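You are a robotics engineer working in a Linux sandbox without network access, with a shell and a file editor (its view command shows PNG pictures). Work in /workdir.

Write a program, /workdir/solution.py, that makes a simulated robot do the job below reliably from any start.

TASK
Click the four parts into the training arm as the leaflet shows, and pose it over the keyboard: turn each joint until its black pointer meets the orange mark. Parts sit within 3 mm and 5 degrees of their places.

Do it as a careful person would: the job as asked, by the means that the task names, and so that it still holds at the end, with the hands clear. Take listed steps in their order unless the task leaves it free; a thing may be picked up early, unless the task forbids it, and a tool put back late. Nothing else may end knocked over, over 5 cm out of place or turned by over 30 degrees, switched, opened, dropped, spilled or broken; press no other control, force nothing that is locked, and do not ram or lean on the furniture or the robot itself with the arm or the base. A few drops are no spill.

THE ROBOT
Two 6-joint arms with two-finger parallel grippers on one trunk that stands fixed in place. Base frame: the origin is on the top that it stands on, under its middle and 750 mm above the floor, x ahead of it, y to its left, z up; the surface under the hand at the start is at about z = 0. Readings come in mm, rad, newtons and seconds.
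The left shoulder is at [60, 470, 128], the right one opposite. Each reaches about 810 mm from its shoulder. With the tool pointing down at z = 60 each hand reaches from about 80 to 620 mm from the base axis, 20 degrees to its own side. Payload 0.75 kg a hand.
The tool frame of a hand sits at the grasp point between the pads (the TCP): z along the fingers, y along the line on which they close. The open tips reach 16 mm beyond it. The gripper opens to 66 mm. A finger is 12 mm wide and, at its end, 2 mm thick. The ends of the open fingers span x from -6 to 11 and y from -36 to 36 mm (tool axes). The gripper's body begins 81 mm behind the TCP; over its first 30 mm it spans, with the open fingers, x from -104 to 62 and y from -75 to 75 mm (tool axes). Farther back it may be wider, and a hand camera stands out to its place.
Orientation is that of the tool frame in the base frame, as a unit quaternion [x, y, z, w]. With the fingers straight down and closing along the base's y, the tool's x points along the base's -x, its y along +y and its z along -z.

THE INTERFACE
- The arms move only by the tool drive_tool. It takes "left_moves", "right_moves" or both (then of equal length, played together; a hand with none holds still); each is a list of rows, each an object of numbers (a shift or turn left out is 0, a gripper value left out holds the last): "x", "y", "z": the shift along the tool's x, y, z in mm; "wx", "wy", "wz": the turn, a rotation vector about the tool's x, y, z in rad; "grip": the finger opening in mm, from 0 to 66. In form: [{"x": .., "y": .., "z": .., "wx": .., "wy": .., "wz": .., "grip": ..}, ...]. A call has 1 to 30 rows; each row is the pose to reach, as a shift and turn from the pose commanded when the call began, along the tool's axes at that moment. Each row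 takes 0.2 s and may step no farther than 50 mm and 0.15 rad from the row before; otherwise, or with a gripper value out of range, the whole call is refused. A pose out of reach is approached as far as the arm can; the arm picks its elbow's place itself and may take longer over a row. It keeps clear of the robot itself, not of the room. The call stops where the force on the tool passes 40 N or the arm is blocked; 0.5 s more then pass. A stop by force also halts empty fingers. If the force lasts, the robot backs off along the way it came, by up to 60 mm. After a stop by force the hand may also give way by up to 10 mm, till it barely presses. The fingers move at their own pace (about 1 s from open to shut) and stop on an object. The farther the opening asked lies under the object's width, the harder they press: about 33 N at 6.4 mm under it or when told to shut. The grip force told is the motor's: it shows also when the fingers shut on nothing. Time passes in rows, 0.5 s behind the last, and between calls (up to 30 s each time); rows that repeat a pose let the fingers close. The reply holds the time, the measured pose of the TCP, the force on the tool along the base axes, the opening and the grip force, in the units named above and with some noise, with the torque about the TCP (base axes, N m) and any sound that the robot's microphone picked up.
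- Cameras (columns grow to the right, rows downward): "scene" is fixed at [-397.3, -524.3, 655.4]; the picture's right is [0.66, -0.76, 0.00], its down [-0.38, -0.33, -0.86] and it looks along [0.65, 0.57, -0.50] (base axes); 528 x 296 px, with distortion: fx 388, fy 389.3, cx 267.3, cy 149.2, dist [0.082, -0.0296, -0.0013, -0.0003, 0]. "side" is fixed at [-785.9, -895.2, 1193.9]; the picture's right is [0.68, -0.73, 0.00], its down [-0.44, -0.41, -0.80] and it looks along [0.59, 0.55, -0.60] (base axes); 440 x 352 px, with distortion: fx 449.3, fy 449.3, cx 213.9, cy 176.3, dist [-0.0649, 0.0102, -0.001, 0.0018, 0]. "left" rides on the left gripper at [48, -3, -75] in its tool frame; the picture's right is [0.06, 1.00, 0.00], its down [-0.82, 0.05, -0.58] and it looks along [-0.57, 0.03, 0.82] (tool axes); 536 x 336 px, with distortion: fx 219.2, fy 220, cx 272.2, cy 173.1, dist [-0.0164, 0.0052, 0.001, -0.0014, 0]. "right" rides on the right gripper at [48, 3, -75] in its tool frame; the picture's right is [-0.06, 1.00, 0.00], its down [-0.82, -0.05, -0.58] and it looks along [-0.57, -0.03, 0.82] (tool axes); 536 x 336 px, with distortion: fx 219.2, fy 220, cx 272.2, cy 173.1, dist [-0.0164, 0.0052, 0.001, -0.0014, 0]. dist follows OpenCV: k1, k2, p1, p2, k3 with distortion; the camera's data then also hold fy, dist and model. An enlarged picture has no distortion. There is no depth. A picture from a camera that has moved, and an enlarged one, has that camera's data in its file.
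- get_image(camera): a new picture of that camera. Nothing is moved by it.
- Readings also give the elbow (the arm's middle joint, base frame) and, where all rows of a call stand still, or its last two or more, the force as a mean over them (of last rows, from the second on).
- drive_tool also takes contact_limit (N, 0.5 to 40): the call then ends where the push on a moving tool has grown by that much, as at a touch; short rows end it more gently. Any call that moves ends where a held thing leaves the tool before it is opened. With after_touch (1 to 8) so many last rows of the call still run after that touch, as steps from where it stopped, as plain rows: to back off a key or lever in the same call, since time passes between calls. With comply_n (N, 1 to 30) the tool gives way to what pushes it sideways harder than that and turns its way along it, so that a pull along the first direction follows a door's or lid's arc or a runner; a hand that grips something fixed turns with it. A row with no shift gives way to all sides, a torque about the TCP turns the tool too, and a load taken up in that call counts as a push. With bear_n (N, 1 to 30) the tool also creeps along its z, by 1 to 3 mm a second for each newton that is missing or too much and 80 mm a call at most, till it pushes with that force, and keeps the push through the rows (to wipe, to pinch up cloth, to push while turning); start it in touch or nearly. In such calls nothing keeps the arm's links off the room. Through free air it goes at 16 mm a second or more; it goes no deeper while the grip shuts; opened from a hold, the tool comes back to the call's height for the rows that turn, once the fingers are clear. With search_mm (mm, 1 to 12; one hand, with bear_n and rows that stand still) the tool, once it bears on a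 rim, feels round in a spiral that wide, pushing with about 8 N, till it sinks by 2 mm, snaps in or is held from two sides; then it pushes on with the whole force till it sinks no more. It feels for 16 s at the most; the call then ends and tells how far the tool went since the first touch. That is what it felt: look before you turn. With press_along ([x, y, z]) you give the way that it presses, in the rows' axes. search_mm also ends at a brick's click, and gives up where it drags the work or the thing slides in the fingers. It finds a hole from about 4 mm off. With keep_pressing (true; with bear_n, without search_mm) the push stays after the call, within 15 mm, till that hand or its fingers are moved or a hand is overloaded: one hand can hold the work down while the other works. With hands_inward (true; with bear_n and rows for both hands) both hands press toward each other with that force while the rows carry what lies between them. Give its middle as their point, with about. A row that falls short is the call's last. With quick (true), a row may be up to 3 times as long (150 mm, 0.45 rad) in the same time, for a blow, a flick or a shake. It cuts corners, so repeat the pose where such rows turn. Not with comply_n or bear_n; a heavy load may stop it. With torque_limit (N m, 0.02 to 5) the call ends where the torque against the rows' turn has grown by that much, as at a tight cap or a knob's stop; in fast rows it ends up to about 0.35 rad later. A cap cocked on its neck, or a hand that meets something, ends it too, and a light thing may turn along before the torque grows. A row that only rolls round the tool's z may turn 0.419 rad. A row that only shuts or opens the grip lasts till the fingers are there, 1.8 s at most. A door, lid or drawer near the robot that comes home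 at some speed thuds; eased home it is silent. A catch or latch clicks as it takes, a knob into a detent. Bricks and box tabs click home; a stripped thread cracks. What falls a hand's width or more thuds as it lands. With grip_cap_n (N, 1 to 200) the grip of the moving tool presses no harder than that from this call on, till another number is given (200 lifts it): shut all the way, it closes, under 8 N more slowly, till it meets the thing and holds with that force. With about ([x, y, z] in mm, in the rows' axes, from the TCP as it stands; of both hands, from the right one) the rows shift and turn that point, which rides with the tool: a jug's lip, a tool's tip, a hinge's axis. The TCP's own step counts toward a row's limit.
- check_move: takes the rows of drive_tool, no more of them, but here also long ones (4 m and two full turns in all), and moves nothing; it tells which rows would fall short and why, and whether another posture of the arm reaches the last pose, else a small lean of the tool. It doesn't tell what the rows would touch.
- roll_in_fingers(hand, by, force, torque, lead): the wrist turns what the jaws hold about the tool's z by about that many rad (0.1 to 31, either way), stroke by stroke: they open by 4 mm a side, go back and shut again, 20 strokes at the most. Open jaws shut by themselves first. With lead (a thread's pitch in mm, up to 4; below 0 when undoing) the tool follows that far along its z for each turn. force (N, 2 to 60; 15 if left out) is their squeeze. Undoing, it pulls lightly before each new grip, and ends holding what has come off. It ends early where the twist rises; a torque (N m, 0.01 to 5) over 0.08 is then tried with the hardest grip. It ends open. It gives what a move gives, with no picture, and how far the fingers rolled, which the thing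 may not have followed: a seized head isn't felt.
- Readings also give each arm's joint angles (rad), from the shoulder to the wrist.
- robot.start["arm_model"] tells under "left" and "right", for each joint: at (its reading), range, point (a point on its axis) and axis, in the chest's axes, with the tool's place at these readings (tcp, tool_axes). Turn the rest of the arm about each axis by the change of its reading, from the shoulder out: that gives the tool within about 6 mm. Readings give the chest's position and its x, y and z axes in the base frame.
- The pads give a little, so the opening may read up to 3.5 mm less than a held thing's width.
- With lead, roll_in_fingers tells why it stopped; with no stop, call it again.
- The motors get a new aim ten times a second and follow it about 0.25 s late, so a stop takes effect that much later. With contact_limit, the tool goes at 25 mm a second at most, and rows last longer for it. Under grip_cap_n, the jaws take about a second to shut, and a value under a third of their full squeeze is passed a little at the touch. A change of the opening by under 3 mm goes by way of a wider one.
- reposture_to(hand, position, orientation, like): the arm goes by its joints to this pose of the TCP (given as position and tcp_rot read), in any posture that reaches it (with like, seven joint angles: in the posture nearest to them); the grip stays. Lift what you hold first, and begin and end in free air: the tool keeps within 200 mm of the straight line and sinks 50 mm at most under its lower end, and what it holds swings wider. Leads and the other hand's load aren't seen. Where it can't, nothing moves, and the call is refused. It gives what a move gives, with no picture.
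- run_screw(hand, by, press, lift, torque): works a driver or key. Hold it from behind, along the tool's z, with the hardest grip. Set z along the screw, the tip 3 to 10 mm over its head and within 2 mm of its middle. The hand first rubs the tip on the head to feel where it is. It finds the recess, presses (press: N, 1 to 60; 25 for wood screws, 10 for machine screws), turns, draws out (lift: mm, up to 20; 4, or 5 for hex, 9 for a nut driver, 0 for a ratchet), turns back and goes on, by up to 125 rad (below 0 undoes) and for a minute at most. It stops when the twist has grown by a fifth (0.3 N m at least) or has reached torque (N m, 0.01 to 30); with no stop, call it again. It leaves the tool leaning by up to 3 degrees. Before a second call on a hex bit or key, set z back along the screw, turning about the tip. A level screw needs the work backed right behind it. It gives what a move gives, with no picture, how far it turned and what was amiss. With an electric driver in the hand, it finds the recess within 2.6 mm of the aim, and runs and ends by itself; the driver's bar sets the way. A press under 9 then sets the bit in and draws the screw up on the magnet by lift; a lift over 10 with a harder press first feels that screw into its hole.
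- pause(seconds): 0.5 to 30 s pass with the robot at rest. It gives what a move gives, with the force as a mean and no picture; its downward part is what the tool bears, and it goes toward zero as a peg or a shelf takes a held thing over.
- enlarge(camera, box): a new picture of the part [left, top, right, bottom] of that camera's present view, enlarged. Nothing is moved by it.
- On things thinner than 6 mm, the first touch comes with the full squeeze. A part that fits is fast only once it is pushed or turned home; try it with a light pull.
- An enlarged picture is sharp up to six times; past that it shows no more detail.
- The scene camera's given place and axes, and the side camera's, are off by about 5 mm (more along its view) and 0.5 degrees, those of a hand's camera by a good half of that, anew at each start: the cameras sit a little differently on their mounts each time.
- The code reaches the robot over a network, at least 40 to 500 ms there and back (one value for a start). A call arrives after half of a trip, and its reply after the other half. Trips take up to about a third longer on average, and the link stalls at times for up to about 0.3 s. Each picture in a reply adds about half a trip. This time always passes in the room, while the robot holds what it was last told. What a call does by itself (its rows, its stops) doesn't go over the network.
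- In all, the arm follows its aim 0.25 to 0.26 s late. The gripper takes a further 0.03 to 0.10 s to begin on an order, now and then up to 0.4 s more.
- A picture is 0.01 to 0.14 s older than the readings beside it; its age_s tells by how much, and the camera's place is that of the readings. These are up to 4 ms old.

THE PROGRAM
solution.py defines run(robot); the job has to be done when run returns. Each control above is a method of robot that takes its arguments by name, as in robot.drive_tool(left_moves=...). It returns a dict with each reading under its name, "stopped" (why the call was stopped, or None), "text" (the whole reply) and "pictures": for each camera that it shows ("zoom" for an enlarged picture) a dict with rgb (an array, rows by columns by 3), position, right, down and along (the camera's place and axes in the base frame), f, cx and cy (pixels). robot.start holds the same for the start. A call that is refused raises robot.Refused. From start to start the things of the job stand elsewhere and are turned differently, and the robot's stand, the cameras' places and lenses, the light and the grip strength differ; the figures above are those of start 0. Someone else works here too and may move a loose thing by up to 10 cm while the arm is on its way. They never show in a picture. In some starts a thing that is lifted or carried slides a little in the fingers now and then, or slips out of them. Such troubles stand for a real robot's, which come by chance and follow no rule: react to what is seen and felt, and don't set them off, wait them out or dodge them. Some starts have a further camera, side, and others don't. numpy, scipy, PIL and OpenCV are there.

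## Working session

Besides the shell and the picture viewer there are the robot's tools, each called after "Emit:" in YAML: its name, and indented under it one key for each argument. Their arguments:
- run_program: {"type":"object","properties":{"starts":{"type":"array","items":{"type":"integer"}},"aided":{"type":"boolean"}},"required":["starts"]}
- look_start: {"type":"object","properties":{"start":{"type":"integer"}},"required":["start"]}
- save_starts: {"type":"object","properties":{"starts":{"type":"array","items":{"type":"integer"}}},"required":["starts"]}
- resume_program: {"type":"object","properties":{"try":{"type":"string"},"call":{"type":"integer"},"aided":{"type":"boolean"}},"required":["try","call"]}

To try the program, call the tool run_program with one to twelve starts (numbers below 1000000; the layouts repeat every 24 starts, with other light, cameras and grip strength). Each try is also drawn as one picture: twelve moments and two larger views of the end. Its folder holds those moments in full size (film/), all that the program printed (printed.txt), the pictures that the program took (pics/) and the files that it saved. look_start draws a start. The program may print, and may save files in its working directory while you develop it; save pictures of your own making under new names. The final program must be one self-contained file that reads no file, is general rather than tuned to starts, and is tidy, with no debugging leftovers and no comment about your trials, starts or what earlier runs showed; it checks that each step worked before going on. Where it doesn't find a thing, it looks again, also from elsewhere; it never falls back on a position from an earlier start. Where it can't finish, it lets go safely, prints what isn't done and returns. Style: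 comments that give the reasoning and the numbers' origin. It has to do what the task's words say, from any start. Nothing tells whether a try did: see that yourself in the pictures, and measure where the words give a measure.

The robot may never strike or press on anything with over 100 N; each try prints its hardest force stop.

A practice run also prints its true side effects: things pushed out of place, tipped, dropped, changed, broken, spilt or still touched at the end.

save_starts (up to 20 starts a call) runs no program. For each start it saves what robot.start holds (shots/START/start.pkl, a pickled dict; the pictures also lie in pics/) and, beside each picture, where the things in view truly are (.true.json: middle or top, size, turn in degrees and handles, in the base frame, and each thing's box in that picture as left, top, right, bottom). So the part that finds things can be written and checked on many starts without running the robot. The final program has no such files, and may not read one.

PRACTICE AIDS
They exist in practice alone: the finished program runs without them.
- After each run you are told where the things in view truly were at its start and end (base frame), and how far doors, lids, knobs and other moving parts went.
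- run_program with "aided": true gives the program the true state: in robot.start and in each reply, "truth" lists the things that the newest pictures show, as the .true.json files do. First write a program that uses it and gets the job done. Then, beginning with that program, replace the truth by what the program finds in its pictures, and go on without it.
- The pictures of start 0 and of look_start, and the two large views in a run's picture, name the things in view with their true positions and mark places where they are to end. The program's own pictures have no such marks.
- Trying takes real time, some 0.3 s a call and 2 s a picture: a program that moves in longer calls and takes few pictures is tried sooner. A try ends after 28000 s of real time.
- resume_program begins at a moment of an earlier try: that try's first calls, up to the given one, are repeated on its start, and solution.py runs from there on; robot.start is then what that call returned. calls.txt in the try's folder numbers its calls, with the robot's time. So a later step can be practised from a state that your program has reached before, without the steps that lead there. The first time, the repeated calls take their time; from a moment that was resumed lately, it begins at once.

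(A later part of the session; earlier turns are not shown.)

View /workdir/v/a.png

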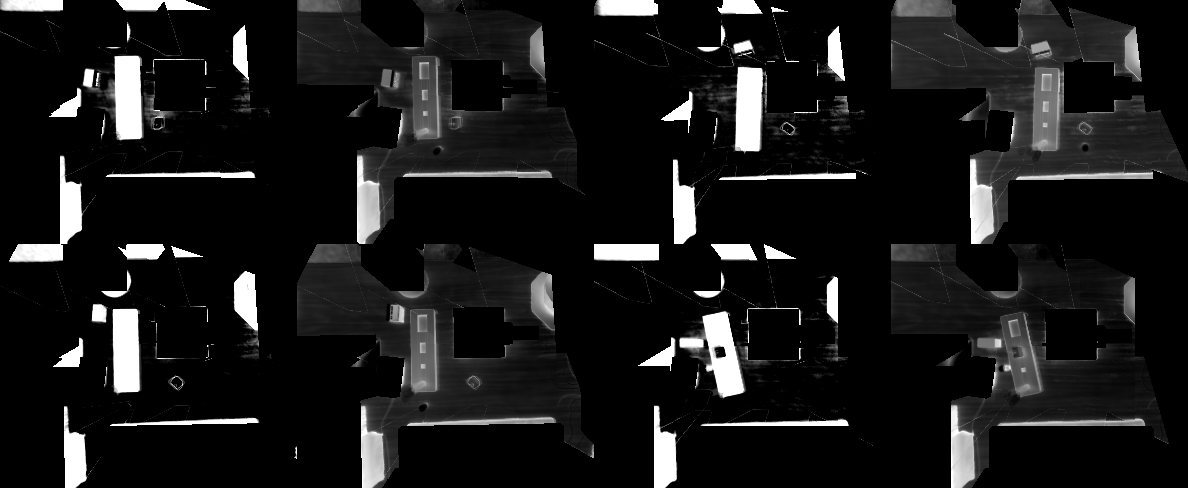

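```bash
cd /workdir && ls && cat mk.sh last.sh && wc -l src/*.py dev.py && cat src/10_geom.py src/20_arm.py
```

```text
a1.py
a2.py
a3.py
a4.py
a5.py
ana.py
b1.py
b2.py
b3.py
b4.py
b5.py
b6.py
b7.py
b8.py
c1.py
c2.py
c3.py
cal.pkl
cal2.pkl
dev.py
e1.py
e10.py
e11.py
e12.py
e13.py
e14.py
e15.py
e16.py
e17.py
e2.py
e3.py
e4.py
e5.py
e6.py
e7.py
e8.py
e9.py
err.pkl
kin.py
last.sh
lay.py
meas.pkl
mk.sh
mont.py
ov.py
pics
runs
shots
solution.py
src
start0
t.py
tools_sum.py
v
vl.py
xlib.py
#!/bin/bash
cd /workdir; cat src/*.py dev.py $1 > solution.py
#!/bin/bash
ls -d /workdir/runs/* | tail -${1:-1} | head -1
   69 src/10_geom.py
  136 src/20_arm.py
  273 src/25_vision.py
   82 src/30_things.py
   63 src/35_parts.py
   84 src/50_hand.py
   98 dev.py
  805 total
from copy import copy
from itertools import product

import cv2
import numpy as np
from scipy.optimize import least_squares
from scipy.spatial import ConvexHull
from scipy.spatial.transform import Rotation

inv, norm = np.linalg.inv, np.linalg.norm


class Stuck(Exception):
    """A step that can't be done or can't be confirmed."""


# ---------------------------------------------------------------------------------------------
# Geometry. Poses are 4 x 4 matrices, lengths are mm.
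# ---------------------------------------------------------------------------------------------

def frame(axes=np.eye(3), origin=(0, 0, 0)):
    T = np.eye(4)
    T[:3, :3], T[:3, 3] = axes, origin
    return T


def shift(x=0., y=0., z=0.):
    return frame(origin=(x, y, z))


def turn(axis, degrees):
    c, s = np.cos(np.radians(degrees)), np.sin(np.radians(degrees))
    i, j = {"x": (1, 2), "y": (2, 0), "z": (0, 1)}[axis]
    T = np.eye(4)
    T[i, i], T[i, j], T[j, i], T[j, j] = c, -s, s, c
    return T


def screw(six):
    """The pose for a shift and a rotation vector (rad)."""
    return frame(cv2.Rodrigues(np.array(six[3:], float))[0], six[:3])


def unscrew(T):
    return np.r_[T[:3, 3], Rotation.from_matrix(T[:3, :3]).as_rotvec()]


def apply(T, points):
    return np.asarray(points, float) @ T[:3, :3].T + T[:3, 3]


def between(A, B, share):
    return A @ screw(unscrew(inv(A) @ B) * share)


def apart(A, B):
    """How far two poses are from each other: mm and degrees."""
    d = unscrew(inv(A) @ B)
    return norm(d[:3]), np.degrees(norm(d[3:]))


def heading(T):
    return np.degrees(np.arctan2(T[1, 0], T[0, 0]))


def pointing(point, yaw, lean=0.):
    """A tool pose, fingers down. The camera is on the side that `yaw` points away from; a positive
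    lean swings it over the fingertips (at 30 degrees it looks straight down on them)."""
    return shift(*point) @ turn("z", yaw) @ turn("y", 180 + lean)


# ---------------------------------------------------------------------------------------------
# The robot's arms: kinematics, and their bulk as a set of balls.
# Joint order: heading of the arm, shoulder, elbow, forearm roll, wrist bend, tool roll.
# ---------------------------------------------------------------------------------------------

UPPER_ARM, FOREARM, WRIST_TO_TCP = 305.9, 300., 200.    # from robot.start["arm_model"]
CRANK = np.arctan2(60, 300)                             # the upper arm is bent forward by 60 mm
# The joints' ranges, less room for the error of the readings. The wrist stays bent, away from
# its singular pose, and the elbow stays short of straight.
JOINT_LOW = np.array([-2.9, -1.7, .42, -2.9, .3, -2.93])
JOINT_HIGH = np.array([2.9, 1.15, 2.9, 2.9, 2.1, 2.93])
TIP = np.array([2.5, 0, 16])                            # between the fingertips, in tool axes
FLANGE = np.array([[0, 0, 1.], [0, 1, 0], [-1, 0, 0]])  # tool axes in the last link's axes


def forward(joints, shoulder):
    """Tool poses, elbows and wrists for rows of joint angles; `shoulder` is the pose of the arm's root."""
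    q = np.atleast_2d(joints)
    out = np.c_[np.cos(q[:, 0]), np.sin(q[:, 0]), np.zeros(len(q))]
    lean = (q[:, 1] + CRANK)[:, None]
    elbow = UPPER_ARM * (np.sin(lean) * out + np.cos(lean) * [0, 0, 1])
    fore = Rotation.from_euler("ZY", np.c_[q[:, 0], q[:, 1] + q[:, 2] - np.pi / 2]).as_matrix()
    wrist = elbow + FOREARM * fore[:, :, 0]
    T = np.tile(np.eye(4), (len(q), 1, 1))
    T[:, :3, :3] = fore @ Rotation.from_euler("XYX", q[:, 3:]).as_matrix() @ FLANGE
    T[:, :3, 3] = wrist + WRIST_TO_TCP * T[:, :3, 2]
    return shoulder @ T, apply(shoulder, elbow), apply(shoulder, wrist)


def inverse(poses, shoulder):
    """Joint angles, elbow up, for tool poses. Out of reach, the arm comes out straight."""
    T = inv(shoulder) @ np.reshape(poses, (-1, 4, 4))
    d = T[:, :3, 3] - WRIST_TO_TCP * T[:, :3, 2]
    head, flat = np.arctan2(d[:, 1], d[:, 0]), np.hypot(d[:, 0], d[:, 1])
    far = np.clip(norm(d, axis=1), 20, UPPER_ARM + FOREARM)
    spread = (UPPER_ARM ** 2 + far ** 2 - FOREARM ** 2) / (2 * UPPER_ARM * far)
    lean = np.arctan2(flat, d[:, 2]) - np.arccos(np.clip(spread, -1, 1))
    dip = np.arctan2(UPPER_ARM * np.cos(lean) - d[:, 2], flat - UPPER_ARM * np.sin(lean))
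    fore = Rotation.from_euler("ZY", np.c_[head, dip]).as_matrix()
    G = fore.transpose(0, 2, 1) @ T[:, :3, :3] @ FLANGE.T
    return np.c_[head, lean - CRANK, dip - lean + CRANK + np.pi / 2,
                 np.arctan2(G[:, 1, 0], -G[:, 2, 0]), np.arccos(np.clip(G[:, 0, 0], -1, 1)),
                 np.arctan2(G[:, 0, 1], G[:, 0, 2])]


def in_range(joints):
    return np.all((joints > JOINT_LOW) & (joints < JOINT_HIGH), axis=-1)


def gripper_balls(opening):
    """Rows of x, y, z, radius in tool axes. A finger is a V that widens by 0.3 mm a side and
    thickens by 0.47 mm for each mm from its tip. The other balls are 4 mm fatter than the part."""
    balls = []
    for side in (-1, 1):
        for back in (3, 9, 17, 27, 40, 56, 74):
            r = min(1.5 + .235 * back, 15)
            for edge in (-1, 1):
                balls.append((2.5 + edge * max(5 + .3 * back - r, 3), side * (opening / 2 + r - .5), 16 - back, r))
        balls += [(x, side * y, -97, 25) for x in (-7, 7) for y in (20, 42, 62)]    # the rail
    balls += [(40, 0, -90, 15), (57, 0, -86, 18),                                   # the camera
              (-48, 0, -135, 22), (-86, 0, -131, 33),                               # its bracket
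              (-5, 0, -135, 34), (0, 0, -168, 34), (0, 0, -200, 36)]                # the motors
    return np.array(balls, float)


class Solid:
    """A box, or with `drum` a cylinder along its y, that the arms keep clear of."""

    def __init__(self, name, pose, low, high, drum=False):
        low, high = np.array(low, float), np.array(high, float)
        self.name, self.drum, self.half = name, drum, (high - low) / 2
        self.pose = pose @ shift(*(low + high) / 2)

    def distance(self, points):
        local = np.abs((points - self.pose[:3, 3]) @ self.pose[:3, :3])
        if self.drum:
            local[..., 0], local[..., 2] = np.hypot(local[..., 0], local[..., 2]), 0
        over = local - self.half
        return norm(np.maximum(over, 0), axis=-1) + np.minimum(over.max(axis=-1), 0)


def clearance(joints, shoulder, tool_balls, solids):
    """For each row of joint angles, the gap between the arm and the nearest solid."""
    T, elbow, wrist = forward(joints, shoulder)
    tool = tool_balls[:, :3] @ T[:, :3, :3].transpose(0, 2, 1) + T[:, None, :3, 3]
    along = np.linspace(0, 1, 8)[:-1, None]
    links = [a[:, None] + along * (b - a)[:, None] for a, b in ((shoulder[None, :3, 3], elbow), (elbow, wrist))]
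    points = np.concatenate([tool] + links, axis=1)
    radii = np.r_[tool_balls[:, 3], [34] * 7, 40, [34] * 6]
    return np.min([(solid.distance(points) - radii).min(axis=1) for solid in solids], axis=0)


JOINT_REACH = np.array([450, 450, 400, 200, 220, 110.])     # mm of the hand's way for one rad


def joint_line(a, b, step):
    count = int(norm((b - a) * JOINT_REACH) / step) + 1
    return a + np.linspace(0, 1, count + 1)[1:, None] * (b - a)


def find_way(start, goal, gap_of, rng):
    """Corners of a free way in joint space, by two growing trees. It keeps 25 mm from everything,
    or less if it must; near its ends it keeps what those have."""
    ends = np.array([start, goal])
    end_gaps = gap_of(ends) - 2

    def free(a, b, margin):
        q = joint_line(a, b, 12)
        way = norm((q[:, None] - ends) * JOINT_REACH, axis=2)
        return np.all(gap_of(q) >= np.minimum(margin, (end_gaps + .08 * way).min(axis=1)))

    for margin in (25, 15, 8):
        if free(start, goal, margin):
            return [start, goal]
        trees = [[[start]], [[goal]]]
        for tries in range(500):
            grow, other = trees[tries % 2], trees[1 - tries % 2]
            aim = start + rng.random() * (goal - start) + rng.normal(size=6) * [.3, .4, .4, .3, .4, .6]
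            aim = np.clip(aim, JOINT_LOW, JOINT_HIGH)
            stem = min(grow, key=lambda way: norm((way[-1] - aim) * JOINT_REACH))
            aim = stem[-1] + (aim - stem[-1]) * min(1, 160 / norm((aim - stem[-1]) * JOINT_REACH))
            if not free(stem[-1], aim, margin):
                continue
            grow.append(stem + [aim])
            meet = min(other, key=lambda way: norm((way[-1] - aim) * JOINT_REACH))
            if free(aim, meet[-1], margin):
                way = (grow[-1] + meet[::-1])[::-1 if tries % 2 else 1]
                corners = [way[0]]
                while len(way) > 1:
                    skip = next(k for k in range(len(way) - 1, 0, -1) if k == 1 or free(way[0], way[k], margin))
                    way = way[skip:]
                    corners.append(way[0])
                return corners
    return None
```

```bash
cd /workdir && cat src/25_vision.py
```

```text
# ---------------------------------------------------------------------------------------------
# Seeing. A thing is a list of convex shapes; its pose is found by laying their outlines on the
# edges in one picture or several.
# ---------------------------------------------------------------------------------------------

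def ramp(value, zero, one):
    return np.clip((value - zero) / (one - zero), 0, 1)


def likeness(rgb, colour):
    """How much pixels look like a colour of the kit, 0 to 1. Log ratios of the channels stay the
    same in light and shade: (red, blue) against green is about (.35, -.2) for the desk, (1.5, 0)
    for red, (.7, -1) for orange, (.2, -1.4) for yellow, (-.8, -.7) for green, (.4, .65) for purple."""
    log = np.log(rgb + 10.)
    red, blue = log[..., 0] - log[..., 1], log[..., 2] - log[..., 1]
    if colour == "bright":
        return ramp(log[..., 2], 2.3, 5.6)
    if colour == "any":
        return np.ones_like(red)
    if colour == "red":
        return ramp(red, .75, 1.1)
    if colour == "orange":
        return ramp(red, .4, .55) * ramp(blue, -.45, -.7)
    if colour == "yellow":
        return ramp(blue, -.65, -.95) * ramp(red, .55, .42)
    if colour == "green":
        return ramp(red, -.2, -.45) * ramp(blue, -.1, -.25)
    if colour == "purple":
        return ramp(blue, .12, .35) * ramp(red, -.05, .1)
    plain = ramp(red, .3, .15) * ramp(red, -.3, -.15) * ramp(blue, .3, .15) * ramp(blue, -.7, -.45)
    if colour == "white":
        return plain * ramp(rgb[..., 1], 40, 255)
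    if colour == "black":
        return .5 * plain * ramp(rgb[..., 1], 170, 10) + .5 * ramp(log[..., 0], 5.2, 3.)
    return plain


def block(low, high, bevel=0.):
    """The corners of a box, with rounded edges if there is a bevel."""
    corners = np.array(np.meshgrid(*zip(np.add(low, bevel), np.subtract(high, bevel)))).reshape(3, -1).T
    if not bevel:
        return corners
    outward = np.array(np.meshgrid((0, 1), (0, 1), (0, 1))).reshape(3, -1).T[1:]
    outward = outward / norm(outward, axis=1, keepdims=True)
    return np.vstack([c + bevel * outward * np.sign(c - corners.mean(axis=0)) for c in corners])


def lathe(*rings):
    """Points of a round body about z, from pairs of radius and height."""
    a = np.linspace(0, 2 * np.pi, 36, endpoint=False)
    return np.vstack([np.c_[r * np.cos(a), r * np.sin(a), np.full(36, z)] for r, z in rings])


class Shape:
    """The hull of some points. Its outline is sought where it has a colour: that colour lies
    inside the outline, or round it for a `hole`. A flat shape hides nothing."""

    def __init__(self, points, colour=None, hole=False):
        self.points, self.colour, self.hole = np.array(points, float), colour, hole
        self.planes = None
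        if np.linalg.matrix_rank(self.points - self.points[0], 1e-3) == 3:
            self.planes = np.unique(ConvexHull(self.points).equations.round(5), axis=0)

    def hides(self, eye, points):
        if self.planes is None:
            return np.zeros(len(points), bool)
        outside = points @ self.planes[:, :3].T + self.planes[:, 3] + .25   # what lies on it shows
        rate = (eye - points) @ self.planes[:, :3].T + 1e-9
        cross = -outside / rate
        return np.where(rate < 0, cross, 0).max(axis=1) < np.where(rate > 0, cross, 1).min(axis=1)


class Picture:
    """An enlarged picture of a hand's camera, with the readings that belong to it."""

    def __init__(self, shot, hand):
        self.rgb = cv2.GaussianBlur(shot["rgb"].astype(np.float32), (0, 0), .7)
        self.f, self.centre = shot["f"], np.array([shot["cx"], shot["cy"]])
        self.size = np.array(self.rgb.shape[1::-1])
        self.hand, self.readings = hand, hand.joints - hand.offsets
        self.finger_shapes = finger_shapes(hand.opening)

    @property
    def tool(self):
        return forward(self.readings + self.hand.offsets, self.hand.shoulder)[0][0]

    @property
    def camera(self):
        return self.tool @ self.hand.mount

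    @property
    def fingers(self):
        return self.finger_shapes, inv(self.hand.mount)

    def project(self, points):
        """Pixels of points in the camera's frame."""
        return self.centre + self.f * points[..., :2] / np.maximum(points[..., 2:], 1)

    def shows(self, pixels, border=4):
        return np.all((pixels > border) & (pixels < self.size - 1 - border), axis=-1)

    def sample(self, pixels):
        """Colours at a table of pixels."""
        u, v = np.float32(pixels).transpose(2, 0, 1)
        return cv2.remap(self.rgb, u, v, cv2.INTER_LINEAR, borderMode=cv2.BORDER_REPLICATE)

    def outline(self, shape, pose, step=4.):
        """Points along a shape's outline, in its own frame, and the way out in the picture."""
        seen = apply(pose, shape.points)
        if seen[:, 2].min() < 5:
            return np.zeros((0, 3)), np.zeros((0, 2))
        pixels = self.project(seen)
        a = cv2.convexHull(np.float32(pixels), returnPoints=False).ravel()
        b = np.roll(a, -1)
        side = pixels[b] - pixels[a]
        length = norm(side, axis=1) + 1e-9
        ends = np.cumsum(length)
        way = np.arange(step / 2, ends[-1], step)
        k = np.searchsorted(ends, way)
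        back = ((ends[k] - way) / length[k])[:, None]
        out = side[k, ::-1] * [1, -1] / length[k, None]
        return back * shape.points[a[k]] + (1 - back) * shape.points[b[k]], -out if shape.hole else out

    def visible(self, points, things, but=None):
        """Which points (camera's frame) show, among things given as pairs of shapes and pose."""
        shown = self.shows(self.project(points))
        for shapes, pose in things:
            back = inv(pose)
            for shape in shapes:
                if shape is not but and shown.any():
                    shown[shown] = ~shape.hides(back[:3, 3], apply(back, points[shown]))
        return shown

    def edges(self, pixels, out, colour, reach):
        """For each pixel, how far along `out` the colour ends, and how clear that edge is."""
        steps = np.arange(-reach - 4, reach + 4.1, .5)
        rgb = self.sample(pixels[:, None] + steps[:, None] * out[:, None])
        like, root = likeness(rgb, colour), np.sqrt(rgb)
        slope = norm(root[:, 6:-10] - root[:, 10:-6], axis=2)
        change = .3 if colour == "any" else np.maximum(like[:, 3:-13] - like[:, 13:-3], 0)
        score = np.sqrt(change) * slope / (slope + 1.5)
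        rows = np.arange(len(pixels))[:, None]
        best = np.argmax(score * np.exp(-.3 * (steps[8:-8] / reach) ** 2), axis=1)[:, None]
        # The edge lies where the two colours are mixed half and half.
        near = rgb[rows, best + np.arange(2, 15)]
        jump = near[:, :2].mean(axis=1) - near[:, -2:].mean(axis=1)
        fall = np.maximum(np.einsum("nsc,nc->ns", near[:, :-1] - near[:, 1:], jump), 0) ** 2 + 1e-9
        fine = fall @ np.arange(-2.75, 2.8, .5) / fall.sum(axis=1)
        return steps[8 + best[:, 0]] + fine, ramp(score[rows, best][:, 0], .05, .3)


def fit(scene, start, spread, reaches=(12, 6, 3, 2), centre=None):
    """The numbers for which scene(numbers), a list of pictures with their things (shapes, and pose
    in the camera's frame), matches best. `spread` says how far they may lie from `centre` (the
    start, if there is none). Gives the numbers and the share of the outlines that was found."""
    x, spread = np.array(start, float), np.array(spread, float)
    centre = x.copy() if centre is None else np.array(centre, float)
    share = 0.
    for reach in reaches:
        found = []
        for i, (picture, things) in enumerate(scene(x)):
            for j, (shapes, pose) in enumerate(things):
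                for shape in (shape for shape in shapes if shape.colour):
                    points, out = picture.outline(shape, pose)
                    shown = picture.visible(apply(pose, points), things, shape)
                    if shown.any():
                        points, out = points[shown], out[shown]
                        pixels = picture.project(apply(pose, points))
                        way, clear = picture.edges(pixels, out, shape.colour, reach)
                        found.append((i, j, points, out, pixels + way[:, None] * out, clear))
        if not found:
            return x, 0.

        def misses(x):
            views = scene(x)
            return np.concatenate([np.sum((views[i][0].project(apply(views[i][1][j][1], points)) - edge) * out, axis=1)
                                   for i, j, points, out, edge, _ in found])

        clear = np.concatenate([f[-1] for f in found])
        miss, scale = misses(x), max(reach / 4, .6)
        slopes = np.array([misses(x + d) - miss for d in np.diag(spread * 1e-3)]).T * 1e3
        step = np.zeros(len(x))
        for sweep in range(6):
            # Neighbouring edge points err together, so ten of them count as one of half a pixel.
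            weight = clear / (1 + ((miss + slopes @ step) / (scale * (1 + 4 * .4 ** sweep))) ** 2) / (7 * scale ** 2)
            step = -np.linalg.solve(slopes.T * weight @ slopes + np.eye(len(x)),
                                    slopes.T @ (weight * miss) + (x - centre) / spread)
        x = x + step * spread
        share = np.mean(clear * (np.abs(misses(x)) < 1.5))
    return x, share


def unsought(shapes):
    """The same shapes, only to hide others."""
    shapes = [copy(shape) for shape in shapes]
    for shape in shapes:
        shape.colour = None
    return shapes


CELL = 3.       # mm, of the maps of the desk


def desk_map(pictures, hiding, height, measure):
    """A level over the desk as the pictures show it: the cells' places, the mean of measure(rgb)
    over the pictures in which no `hiding` thing (shapes and pose) is in the way, and their number."""
    cells = np.stack(np.meshgrid(np.arange(-90, 640, CELL), np.arange(-330, 560, CELL), height, indexing="ij"),
                     axis=-1)[:, :, 0]
    total, count = np.zeros((2,) + cells.shape[:2], np.float32)
    for picture in pictures:
        back = inv(picture.camera)
        seen = apply(back, cells)
        things = [picture.fingers] + [(shapes, back @ pose) for shapes, pose in hiding]
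        shown = picture.visible(seen.reshape(-1, 3), things).reshape(count.shape)
        if shown.any():
            total[shown] += measure(picture.sample(picture.project(seen))[shown])
            count += shown
    return cells, total / np.maximum(count, 1), count


def find_slab(cells, evidence, half, yaws):
    """Where a rectangle lies on a map of evidence for (above 0) and against it: pose and merit."""
    steps = np.arange(-60, 61) * CELL
    around = np.stack(np.meshgrid(steps, steps, 0, indexing="ij"), axis=-1)[:, :, 0]
    best = None, -np.inf
    for yaw in yaws:
        beyond = (np.abs(apply(turn("z", -yaw), around)[..., :2]) - half).max(axis=-1)
        stencil = np.float32(beyond < -3) - ((beyond > 3) & (beyond < 25))
        merit = cv2.filter2D(np.float32(evidence), -1, stencil, borderType=cv2.BORDER_CONSTANT)
        merit /= np.abs(stencil).sum()
        if merit.max() > best[1]:
            best = shift(*cells.reshape(-1, 3)[merit.argmax(), :2]) @ turn("z", yaw), merit.max()
    return best


def stencils(picture, shapes, pose, scale):
    """How a thing would show (pose in the camera's frame) in the picture scaled down: a mask for
    each colour, one for the thing with a rim round it, and where their corner lies."""
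    eye = inv(pose)[:3, 3]
    outlines = [picture.project(apply(pose, shape.points)) * scale for shape in shapes]
    corner = np.floor(np.vstack(outlines).min(axis=0)) - 7
    canvas = np.zeros(np.int32(np.vstack(outlines).max(axis=0) - corner + 8)[::-1], np.uint8)
    middles = [shape.points.mean(axis=0) for shape in shapes]
    for k in sorted(range(len(shapes)), key=lambda k: (shapes[k].planes is None, -norm(middles[k] - eye))):
        if shapes[k].planes is not None or not shapes[0].hides(eye, middles[k][None])[0]:
            cv2.fillConvexPoly(canvas, cv2.convexHull(np.int32((outlines[k] - corner) * 8)), k + 1, shift=3)
    masks = {colour: np.float32(np.isin(canvas, [k + 1 for k, s in enumerate(shapes) if s.colour == colour]))
             for colour in {shape.colour for shape in shapes} - {None, "any"}}
    return masks, cv2.dilate(canvas, np.ones((11, 11))) > 0, corner


def match(pictures, shapes, poses, middle, shifts):
    """Of these poses, each with any of these shifts, the one whose colours the pictures bear out
    best. The bright colours count threefold: shadows and other things are black too."""
    merit = np.zeros((len(poses), len(shifts)))
    for picture in pictures:
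        back = inv(picture.camera)
        scale = min(1., apply(back @ poses[0], middle)[2] / picture.f)     # a pixel to the mm
        rgb = cv2.resize(picture.rgb, None, fx=scale, fy=scale, interpolation=cv2.INTER_AREA)
        likes = {shape.colour: np.float32(likeness(rgb, shape.colour)) for shape in shapes}
        for k, pose in enumerate(poses):
            masks, window, corner = stencils(picture, shapes, back @ pose, scale)
            at = picture.project(apply(back, apply(pose, middle) + np.r_[[[0, 0, 0]], shifts])) * scale
            u, v = np.int32(np.round(at[1:] - at[0] + corner)).T + np.array(window.shape[::-1])[:, None] // 2
            inside = (u >= 0) & (u < rgb.shape[1]) & (v >= 0) & (v < rgb.shape[0])
            for colour, mask in masks.items():
                stencil = np.float32((mask - mask[window].mean()) * window)
                answer = cv2.filter2D(likes[colour], -1, stencil / (norm(stencil) + 1e-6))[v[inside], u[inside]]
                merit[k, inside] += answer * np.abs(answer) * (1 if colour == "black" else 3)
    k, j = np.unravel_index(merit.argmax(), merit.shape)
    return shift(*shifts[j]) @ poses[k]
```

```bash
cd /workdir && cat src/30_things.py src/35_parts.py src/50_hand.py
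```

```text
# ---------------------------------------------------------------------------------------------
# The kit, measured in enlarged pictures. The plate's frame lies on the desk under the plate's
# middle, with x toward the keyboard; a part's frame lies under its foot.
# ---------------------------------------------------------------------------------------------

PLATE_TOP = 26.
TURRET_AT = 22.                         # the turret's axis, ahead of the plate's middle
SHOULDER_HEIGHT, UPPER_LINK, FORE_LINK = 100., 130., 120.
END_TOP, SOCKET_AT, HOLE_AT = 10.5, 54., 82.     # on the end piece, from the wrist's axis
JOINTS = ("turret", "shoulder", "elbow", "wrist")


def patch(x, y, half_x, half_y, z):
    return block((x - half_x, y - half_y, z), (x + half_x, y + half_y, z))[::2]


def finger_shapes(opening, colour=None):
    """The outline of the last 36 mm is sought; the rest only hides things."""
    def section(side, back):
        inner, outer = side * (opening / 2 + .3), side * (opening / 2 + 1.3 + .45 * back)
        return [(x, y, 16 - back) for x, y in ((-2.6 - .16 * back, inner), (7.6 + .31 * back, inner),
                                               (-2.6 - .2 * back, outer), (7.6 + .2 * back, outer))]
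    return [Shape(section(side, a) + section(side, b), tint)
            for side in (-1, 1) for a, b, tint in ((0, 36, colour), (30, 85, None))]


def link_shapes(x, half):
    """A fork, a beam and the drum of the next joint."""
    drum = apply(shift(x) @ turn("x", 90), lathe((22.9, -17), (23.9, -16), (23.9, 16), (22.9, 17)))
    return FORK + [Shape(block((38, -half, -half), (x - 20, half, half))), Shape(drum, "purple")]


FORK = [Shape(block((-9, y - 1.5, -9), (30, y + 1.5, 9))) for y in (-19.5, 19.5)] + \
       [Shape(block((29, -20.5, -12), (37, 20.5, 12)))]
PLATE = [Shape(patch(0, 0, 74.15, 74.15, PLATE_TOP), "white"),
         Shape(patch(-50, 36, 14.45, 25.45, PLATE_TOP), "white", hole=True),
         Shape(patch(-50, -42, 8.45, 15.45, PLATE_TOP), "white", hole=True)]
END_PIECE = FORK + [Shape([p + (x, y, 0) for x in (42.5, 93) for y in (-11, 11)
                           for p in lathe((3, -END_TOP), (3, END_TOP))[::3]], "purple"),
                    Shape(patch(SOCKET_AT, 0, 6.45, 6.45, END_TOP), "bright", hole=True),
                    Shape(apply(shift(HOLE_AT), lathe((4.45, END_TOP))), "bright", hole=True)]
LINKS = [[Shape(lathe((32.9, 26.6), (32.9, 40.6), (31.9, 41.6)), "purple"), Shape(block((-14, -14, 42), (14, 14, 80))),
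          Shape(apply(shift(z=SHOULDER_HEIGHT), link_shapes(0, 1)[-1].points), "purple")],
         link_shapes(UPPER_LINK, 14), link_shapes(FORE_LINK, 12), END_PIECE]


def link_frames(plate, angles):
    """Frames of turret, upper link, fore link and end piece: y along the joint, x along the link."""
    turret = plate @ shift(TURRET_AT) @ turn("z", angles[0])
    upper = turret @ shift(z=SHOULDER_HEIGHT) @ turn("y", angles[1] - 90)
    fore = upper @ shift(UPPER_LINK) @ turn("y", angles[2] + 90)
    return turret, upper, fore, fore @ shift(FORE_LINK) @ turn("y", angles[3])


def training_arm_solids(plate, angles):
    turret, upper, fore, end = link_frames(plate, angles)
    solids = [Solid("plate", plate, (-75, -75, 0), (75, 75, PLATE_TOP)),
              Solid("turret", turret @ turn("x", 90), (-33, 26, -33), (33, 42, 33), drum=True),
              Solid("turret", turret, (-15, -15, 40), (15, 15, 80))]
    for name, link, length, half in (("upper link", upper, 110, 14), ("fore link", fore, 100, 12),
                                     ("end piece", end, 97, 12)):
        solids += [Solid(name, link, (-24, -22, -24), (24, 22, 24), drum=True),
                   Solid(name, link, (0, -22, -half - 1), (40, 22, half + 1)),
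                   Solid(name, link, (40, -half - 1, -half), (length, half + 1, half))]
    return solids


def furniture_solids(plate):
    """Room left for what else is on this bench, from the plate, and for the robot's own mast."""
    base = np.eye(4)
    return [Solid("desk", base, (-900, -1500, -100), (1500, 1500, 0)),
            Solid("keyboard", plate, (275, -240, 0), (440, 240, 34)),
            Solid("monitor", plate, (400, -260, 0), (600, 260, 520)),
            Solid("computer", plate, (195, -490, 0), (600, -360, 350)),
            Solid("mouse", plate @ shift(125, -265) @ turn("z", -8), (-58, -32, 0), (58, 32, 39)),
            Solid("leaflet", plate @ shift(95, -495, 115) @ turn("y", -54), (-145, -185, -8), (145, 185, 22)),
            Solid("leaflet", plate, (95, -680, 0), (185, -313, 115)),
            Solid("fans", plate, (110, 300, 0), (300, 450, 90)),
            Solid("mast", base @ turn("x", 90), (-50, 0, -50), (50, 110, 50), drum=True),
            Solid("mast", base @ turn("y", -14), (-28, -28, 100), (28, 50, 700))]


RACK = [Shape(block((-124.6, -34.5, 0), (124.6, 34.5, 17)), "plain"),
        Shape(apply(shift(100), lathe((8, 17), (8, 80))))]      # the tube that the stylus stands in


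def solids_of(name, shapes, pose):
    return [Solid(name, pose, shape.points.min(axis=0), shape.points.max(axis=0))
            for shape in shapes if shape.planes is not None]


class Part:
    """colour: the bright one that tells it from other things. middle: the height of what is looked at.
    rests: the ways it may lie. holds: where the fingertips go (a height on its axis, how far they
    reach past that, the frame whose y they close along, the width there).
    seat: its place on the plate or, if `in_hand_of_arm`, on the end piece. depth: how far it goes
    in. turns: the turns that leave it the same."""

    def __init__(self, name, shapes, colour, middle, rests, holds, on_end, seat, depth, turns):
        self.name, self.shapes, self.colour, self.middle = name, shapes, colour, np.array([0, 0, middle])
        self.on_end, self.seat, self.depth = on_end, seat, depth
        self.turns = [turn("z", degrees) for degrees in turns]
        points = np.vstack([shape.points for shape in shapes])
        self.top = np.array([0, 0, points[:, 2].max()])
        rests = [rest @ shift(*-self.middle) for rest in rests]
        self.rests = [shift(z=-apply(rest, points)[:, 2].min()) @ rest for rest in rests]
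        grasps = [(shift(z=z) @ across @ turn("y", lean) @ turn("z", flip) @ shift(-TIP[0], 0, past - TIP[2]), width)
                  for z, past, across, width in holds for lean in range(0, 360, 5) for flip in (0, 180)]
        self.grasps, self.widths = map(np.array, zip(*grasps))
        self.points = np.vstack([list(product(*map(np.linspace, shape.points.min(axis=0), shape.points.max(axis=0),
                                                   (2, 2, 4)))) for shape in shapes if shape.planes is not None])
        self.pose = None        # where it was last seen
        self.clicked = False


def kit():
    """The four parts in the leaflet's order. Every socket leaves 0.5 mm a side."""
    upright, along_x, along_z = np.eye(4), turn("z", 90), turn("x", 90)
    all_round = [turn("z", degrees) for degrees in range(0, 180, 30)]
    radio = Part("radio receiver",
                 [Shape(block((-15, -7.9, 0), (15, 7.9, 34.5), 1.5), "green"),
                  Shape(lathe((2.7, 34.5), (1.9, 50)), "black")], "green", 18,
                 [upright, turn("x", 90), turn("y", 90)],
                 [(25, 6, along_x, 30), (18, 3, along_x, 30), (20, 5, upright, 16)],
                 False, shift(-50, -42, PLATE_TOP - 12) @ turn("z", 90), 12, (0, 180))
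    battery = Part("battery pack",
                   [Shape(block((-24.8, -13.7, 0), (24.8, 13.7, 36.3), 1.6), "black")] +
                   [Shape(block((-24, y, 27.8), (24, y, 35.5))[:4], "yellow") for y in (-13.8, 13.8)], "yellow", 18,
                   [upright, turn("x", 90), turn("y", 90), turn("x", 180)],
                   [(25, 6, along_x, 50), (18, 5, along_x, 50), (18, 5, upright, 28), (18, 5, along_z, 36)],
                   False, shift(-50, 36, PLATE_TOP - 12) @ turn("z", 90), 12, (0, 180))
    lamp = Part("signal lamp",
                [Shape(block((-5.9, -5.9, 0), (5.9, 5.9, 10), .6), "black"), Shape(lathe((9.8, 10), (9.8, 18.4)), "black"),
                 Shape(lathe((8.9, 18.4), (8.9, 26.5), (8.5, 29.2), (5, 31)), "red")], "red", 18,
                [upright, turn("y", 90), turn("x", 180)], [(15.5, 3.5, across, 19.5) for across in all_round],
                True, shift(SOCKET_AT, 0, END_TOP - 10), 10, range(0, 360, 90))
    stylus = Part("stylus",
                  [Shape(lathe((1.6, 0), (3.9, 9), (3.9, 60.7)), "any"),
                   Shape(lathe((7.54, 60.7), (7.54, 84.6), (7, 85.8)), "yellow")], "yellow", 73,
                  [shift(z=0), turn("y", 86)], [(69, 3.5, across, 15) for across in all_round],
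                  True, shift(HOLE_AT, 0, END_TOP - 61.5), 61.5, range(0, 360, 30))
    stylus.rests[0] = shift(z=20)       # it stands only in the rack's tube
    return radio, battery, lamp, stylus


# ---------------------------------------------------------------------------------------------
# Moving a hand. Poses are true ones: the joints' readings, put right by their offsets.
# ---------------------------------------------------------------------------------------------

ROW_KEYS = ("x", "y", "z", "wx", "wy", "wz")


class Hand:
    def __init__(self, robot, name):
        self.robot, self.name = robot, name
        start = robot.start
        self.told_shoulder = shift(*np.add(start["arm_model"][name]["point"][1], start["chest position"]))
        self.shoulder, self.offsets = self.told_shoulder, np.zeros(6)
        self.load = np.zeros((0, 4))        # balls round what it holds, in tool axes
        self.note(start)
        self.lens = robot.get_image(camera=name)["pictures"][name]
        axes = Rotation.from_matrix(np.c_[self.lens["right"], self.lens["down"], self.lens["along"]])
        self.mount = self.told_mount = inv(self.read) @ frame(axes.as_matrix(), self.lens["position"])

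    def note(self, reply):
        self.read = frame(Rotation.from_quat(reply[self.name + "_tcp_rot"]).as_matrix(),
                          reply[self.name + "_position"])
        self.opening = reply[self.name + "_grip_width"]
        self.force = np.array(reply[self.name + "_ft_force"])
        self.reply = reply
        return reply

    @property
    def joints(self):
        return inverse(self.read, self.told_shoulder)[0] + self.offsets

    @property
    def pose(self):
        return forward(self.joints, self.shoulder)[0][0]

    def gaps(self, joints, solids, opening=None):
        balls = np.r_[gripper_balls(self.opening if opening is None else opening), self.load]
        return clearance(joints, self.shoulder, balls, solids)

    def drive(self, joints, grip=None, **options):
        """One call through rows of true joint angles. The rows count from the present reading, so
        what the command is ahead of the soft arm stays as it is."""
        rows = []
        for T in forward(np.asarray(joints) - self.offsets, self.told_shoulder)[0]:
            rows.append(dict(zip(ROW_KEYS, map(float, unscrew(inv(self.read) @ T)))))
            if grip is not None:
                rows[-1]["grip"] = float(grip)
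        return self.note(self.robot.drive_tool(**{self.name + "_moves": rows}, **options))

    def follow(self, corners, grip=None):
        """Along a way in joint space, in calls that turn the tool by less than half a turn."""
        rows = [corners[0]]
        for corner in corners[1:]:
            for q in joint_line(rows[-1], corner, 4):
                mm, degrees = apart(*forward([rows[-1], q], self.shoulder)[0])
                if mm > 30 or degrees > 5.5:
                    rows.append(q)
            rows.append(corner)
        for first in range(1, len(rows), 18):
            if self.drive(rows[first:first + 18], grip)["stopped"]:
                raise Stuck("the %s arm met something on its way" % self.name)

    def line(self, goal, step=20., grip=None, rest=0, **options):
        """Straight to a pose, `step` mm a row, then `rest` rows that stand still."""
        start = self.pose
        mm, degrees = apart(start, goal)
        count = min(int(max(mm / step, degrees / 5)) + 1, 30 - rest)
        poses = [between(start, goal, (k + 1) / count) for k in range(count)] + [goal] * rest
        return self.drive(inverse(poses, self.shoulder), grip, **options)

    def fingers(self, opening, **options):
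        return self.note(self.robot.drive_tool(**{self.name + "_moves": [{"grip": float(opening)}] * 2}, **options))

    def picture(self, point, zoom):
        """An enlarged picture round a point."""
        seen = apply(inv(self.pose @ self.mount), point)
        size = np.array(self.lens["rgb"].shape[1::-1])
        half = size / zoom / 2
        middle = [self.lens["cx"], self.lens["cy"]] + self.lens["f"] * seen[:2] / max(seen[2], 1)
        middle = np.clip(middle, half, size - half)
        reply = self.robot.enlarge(camera=self.name, box=[float(v) for v in np.r_[middle - half, middle + half]])
        return Picture(reply["pictures"]["zoom"], self)
```

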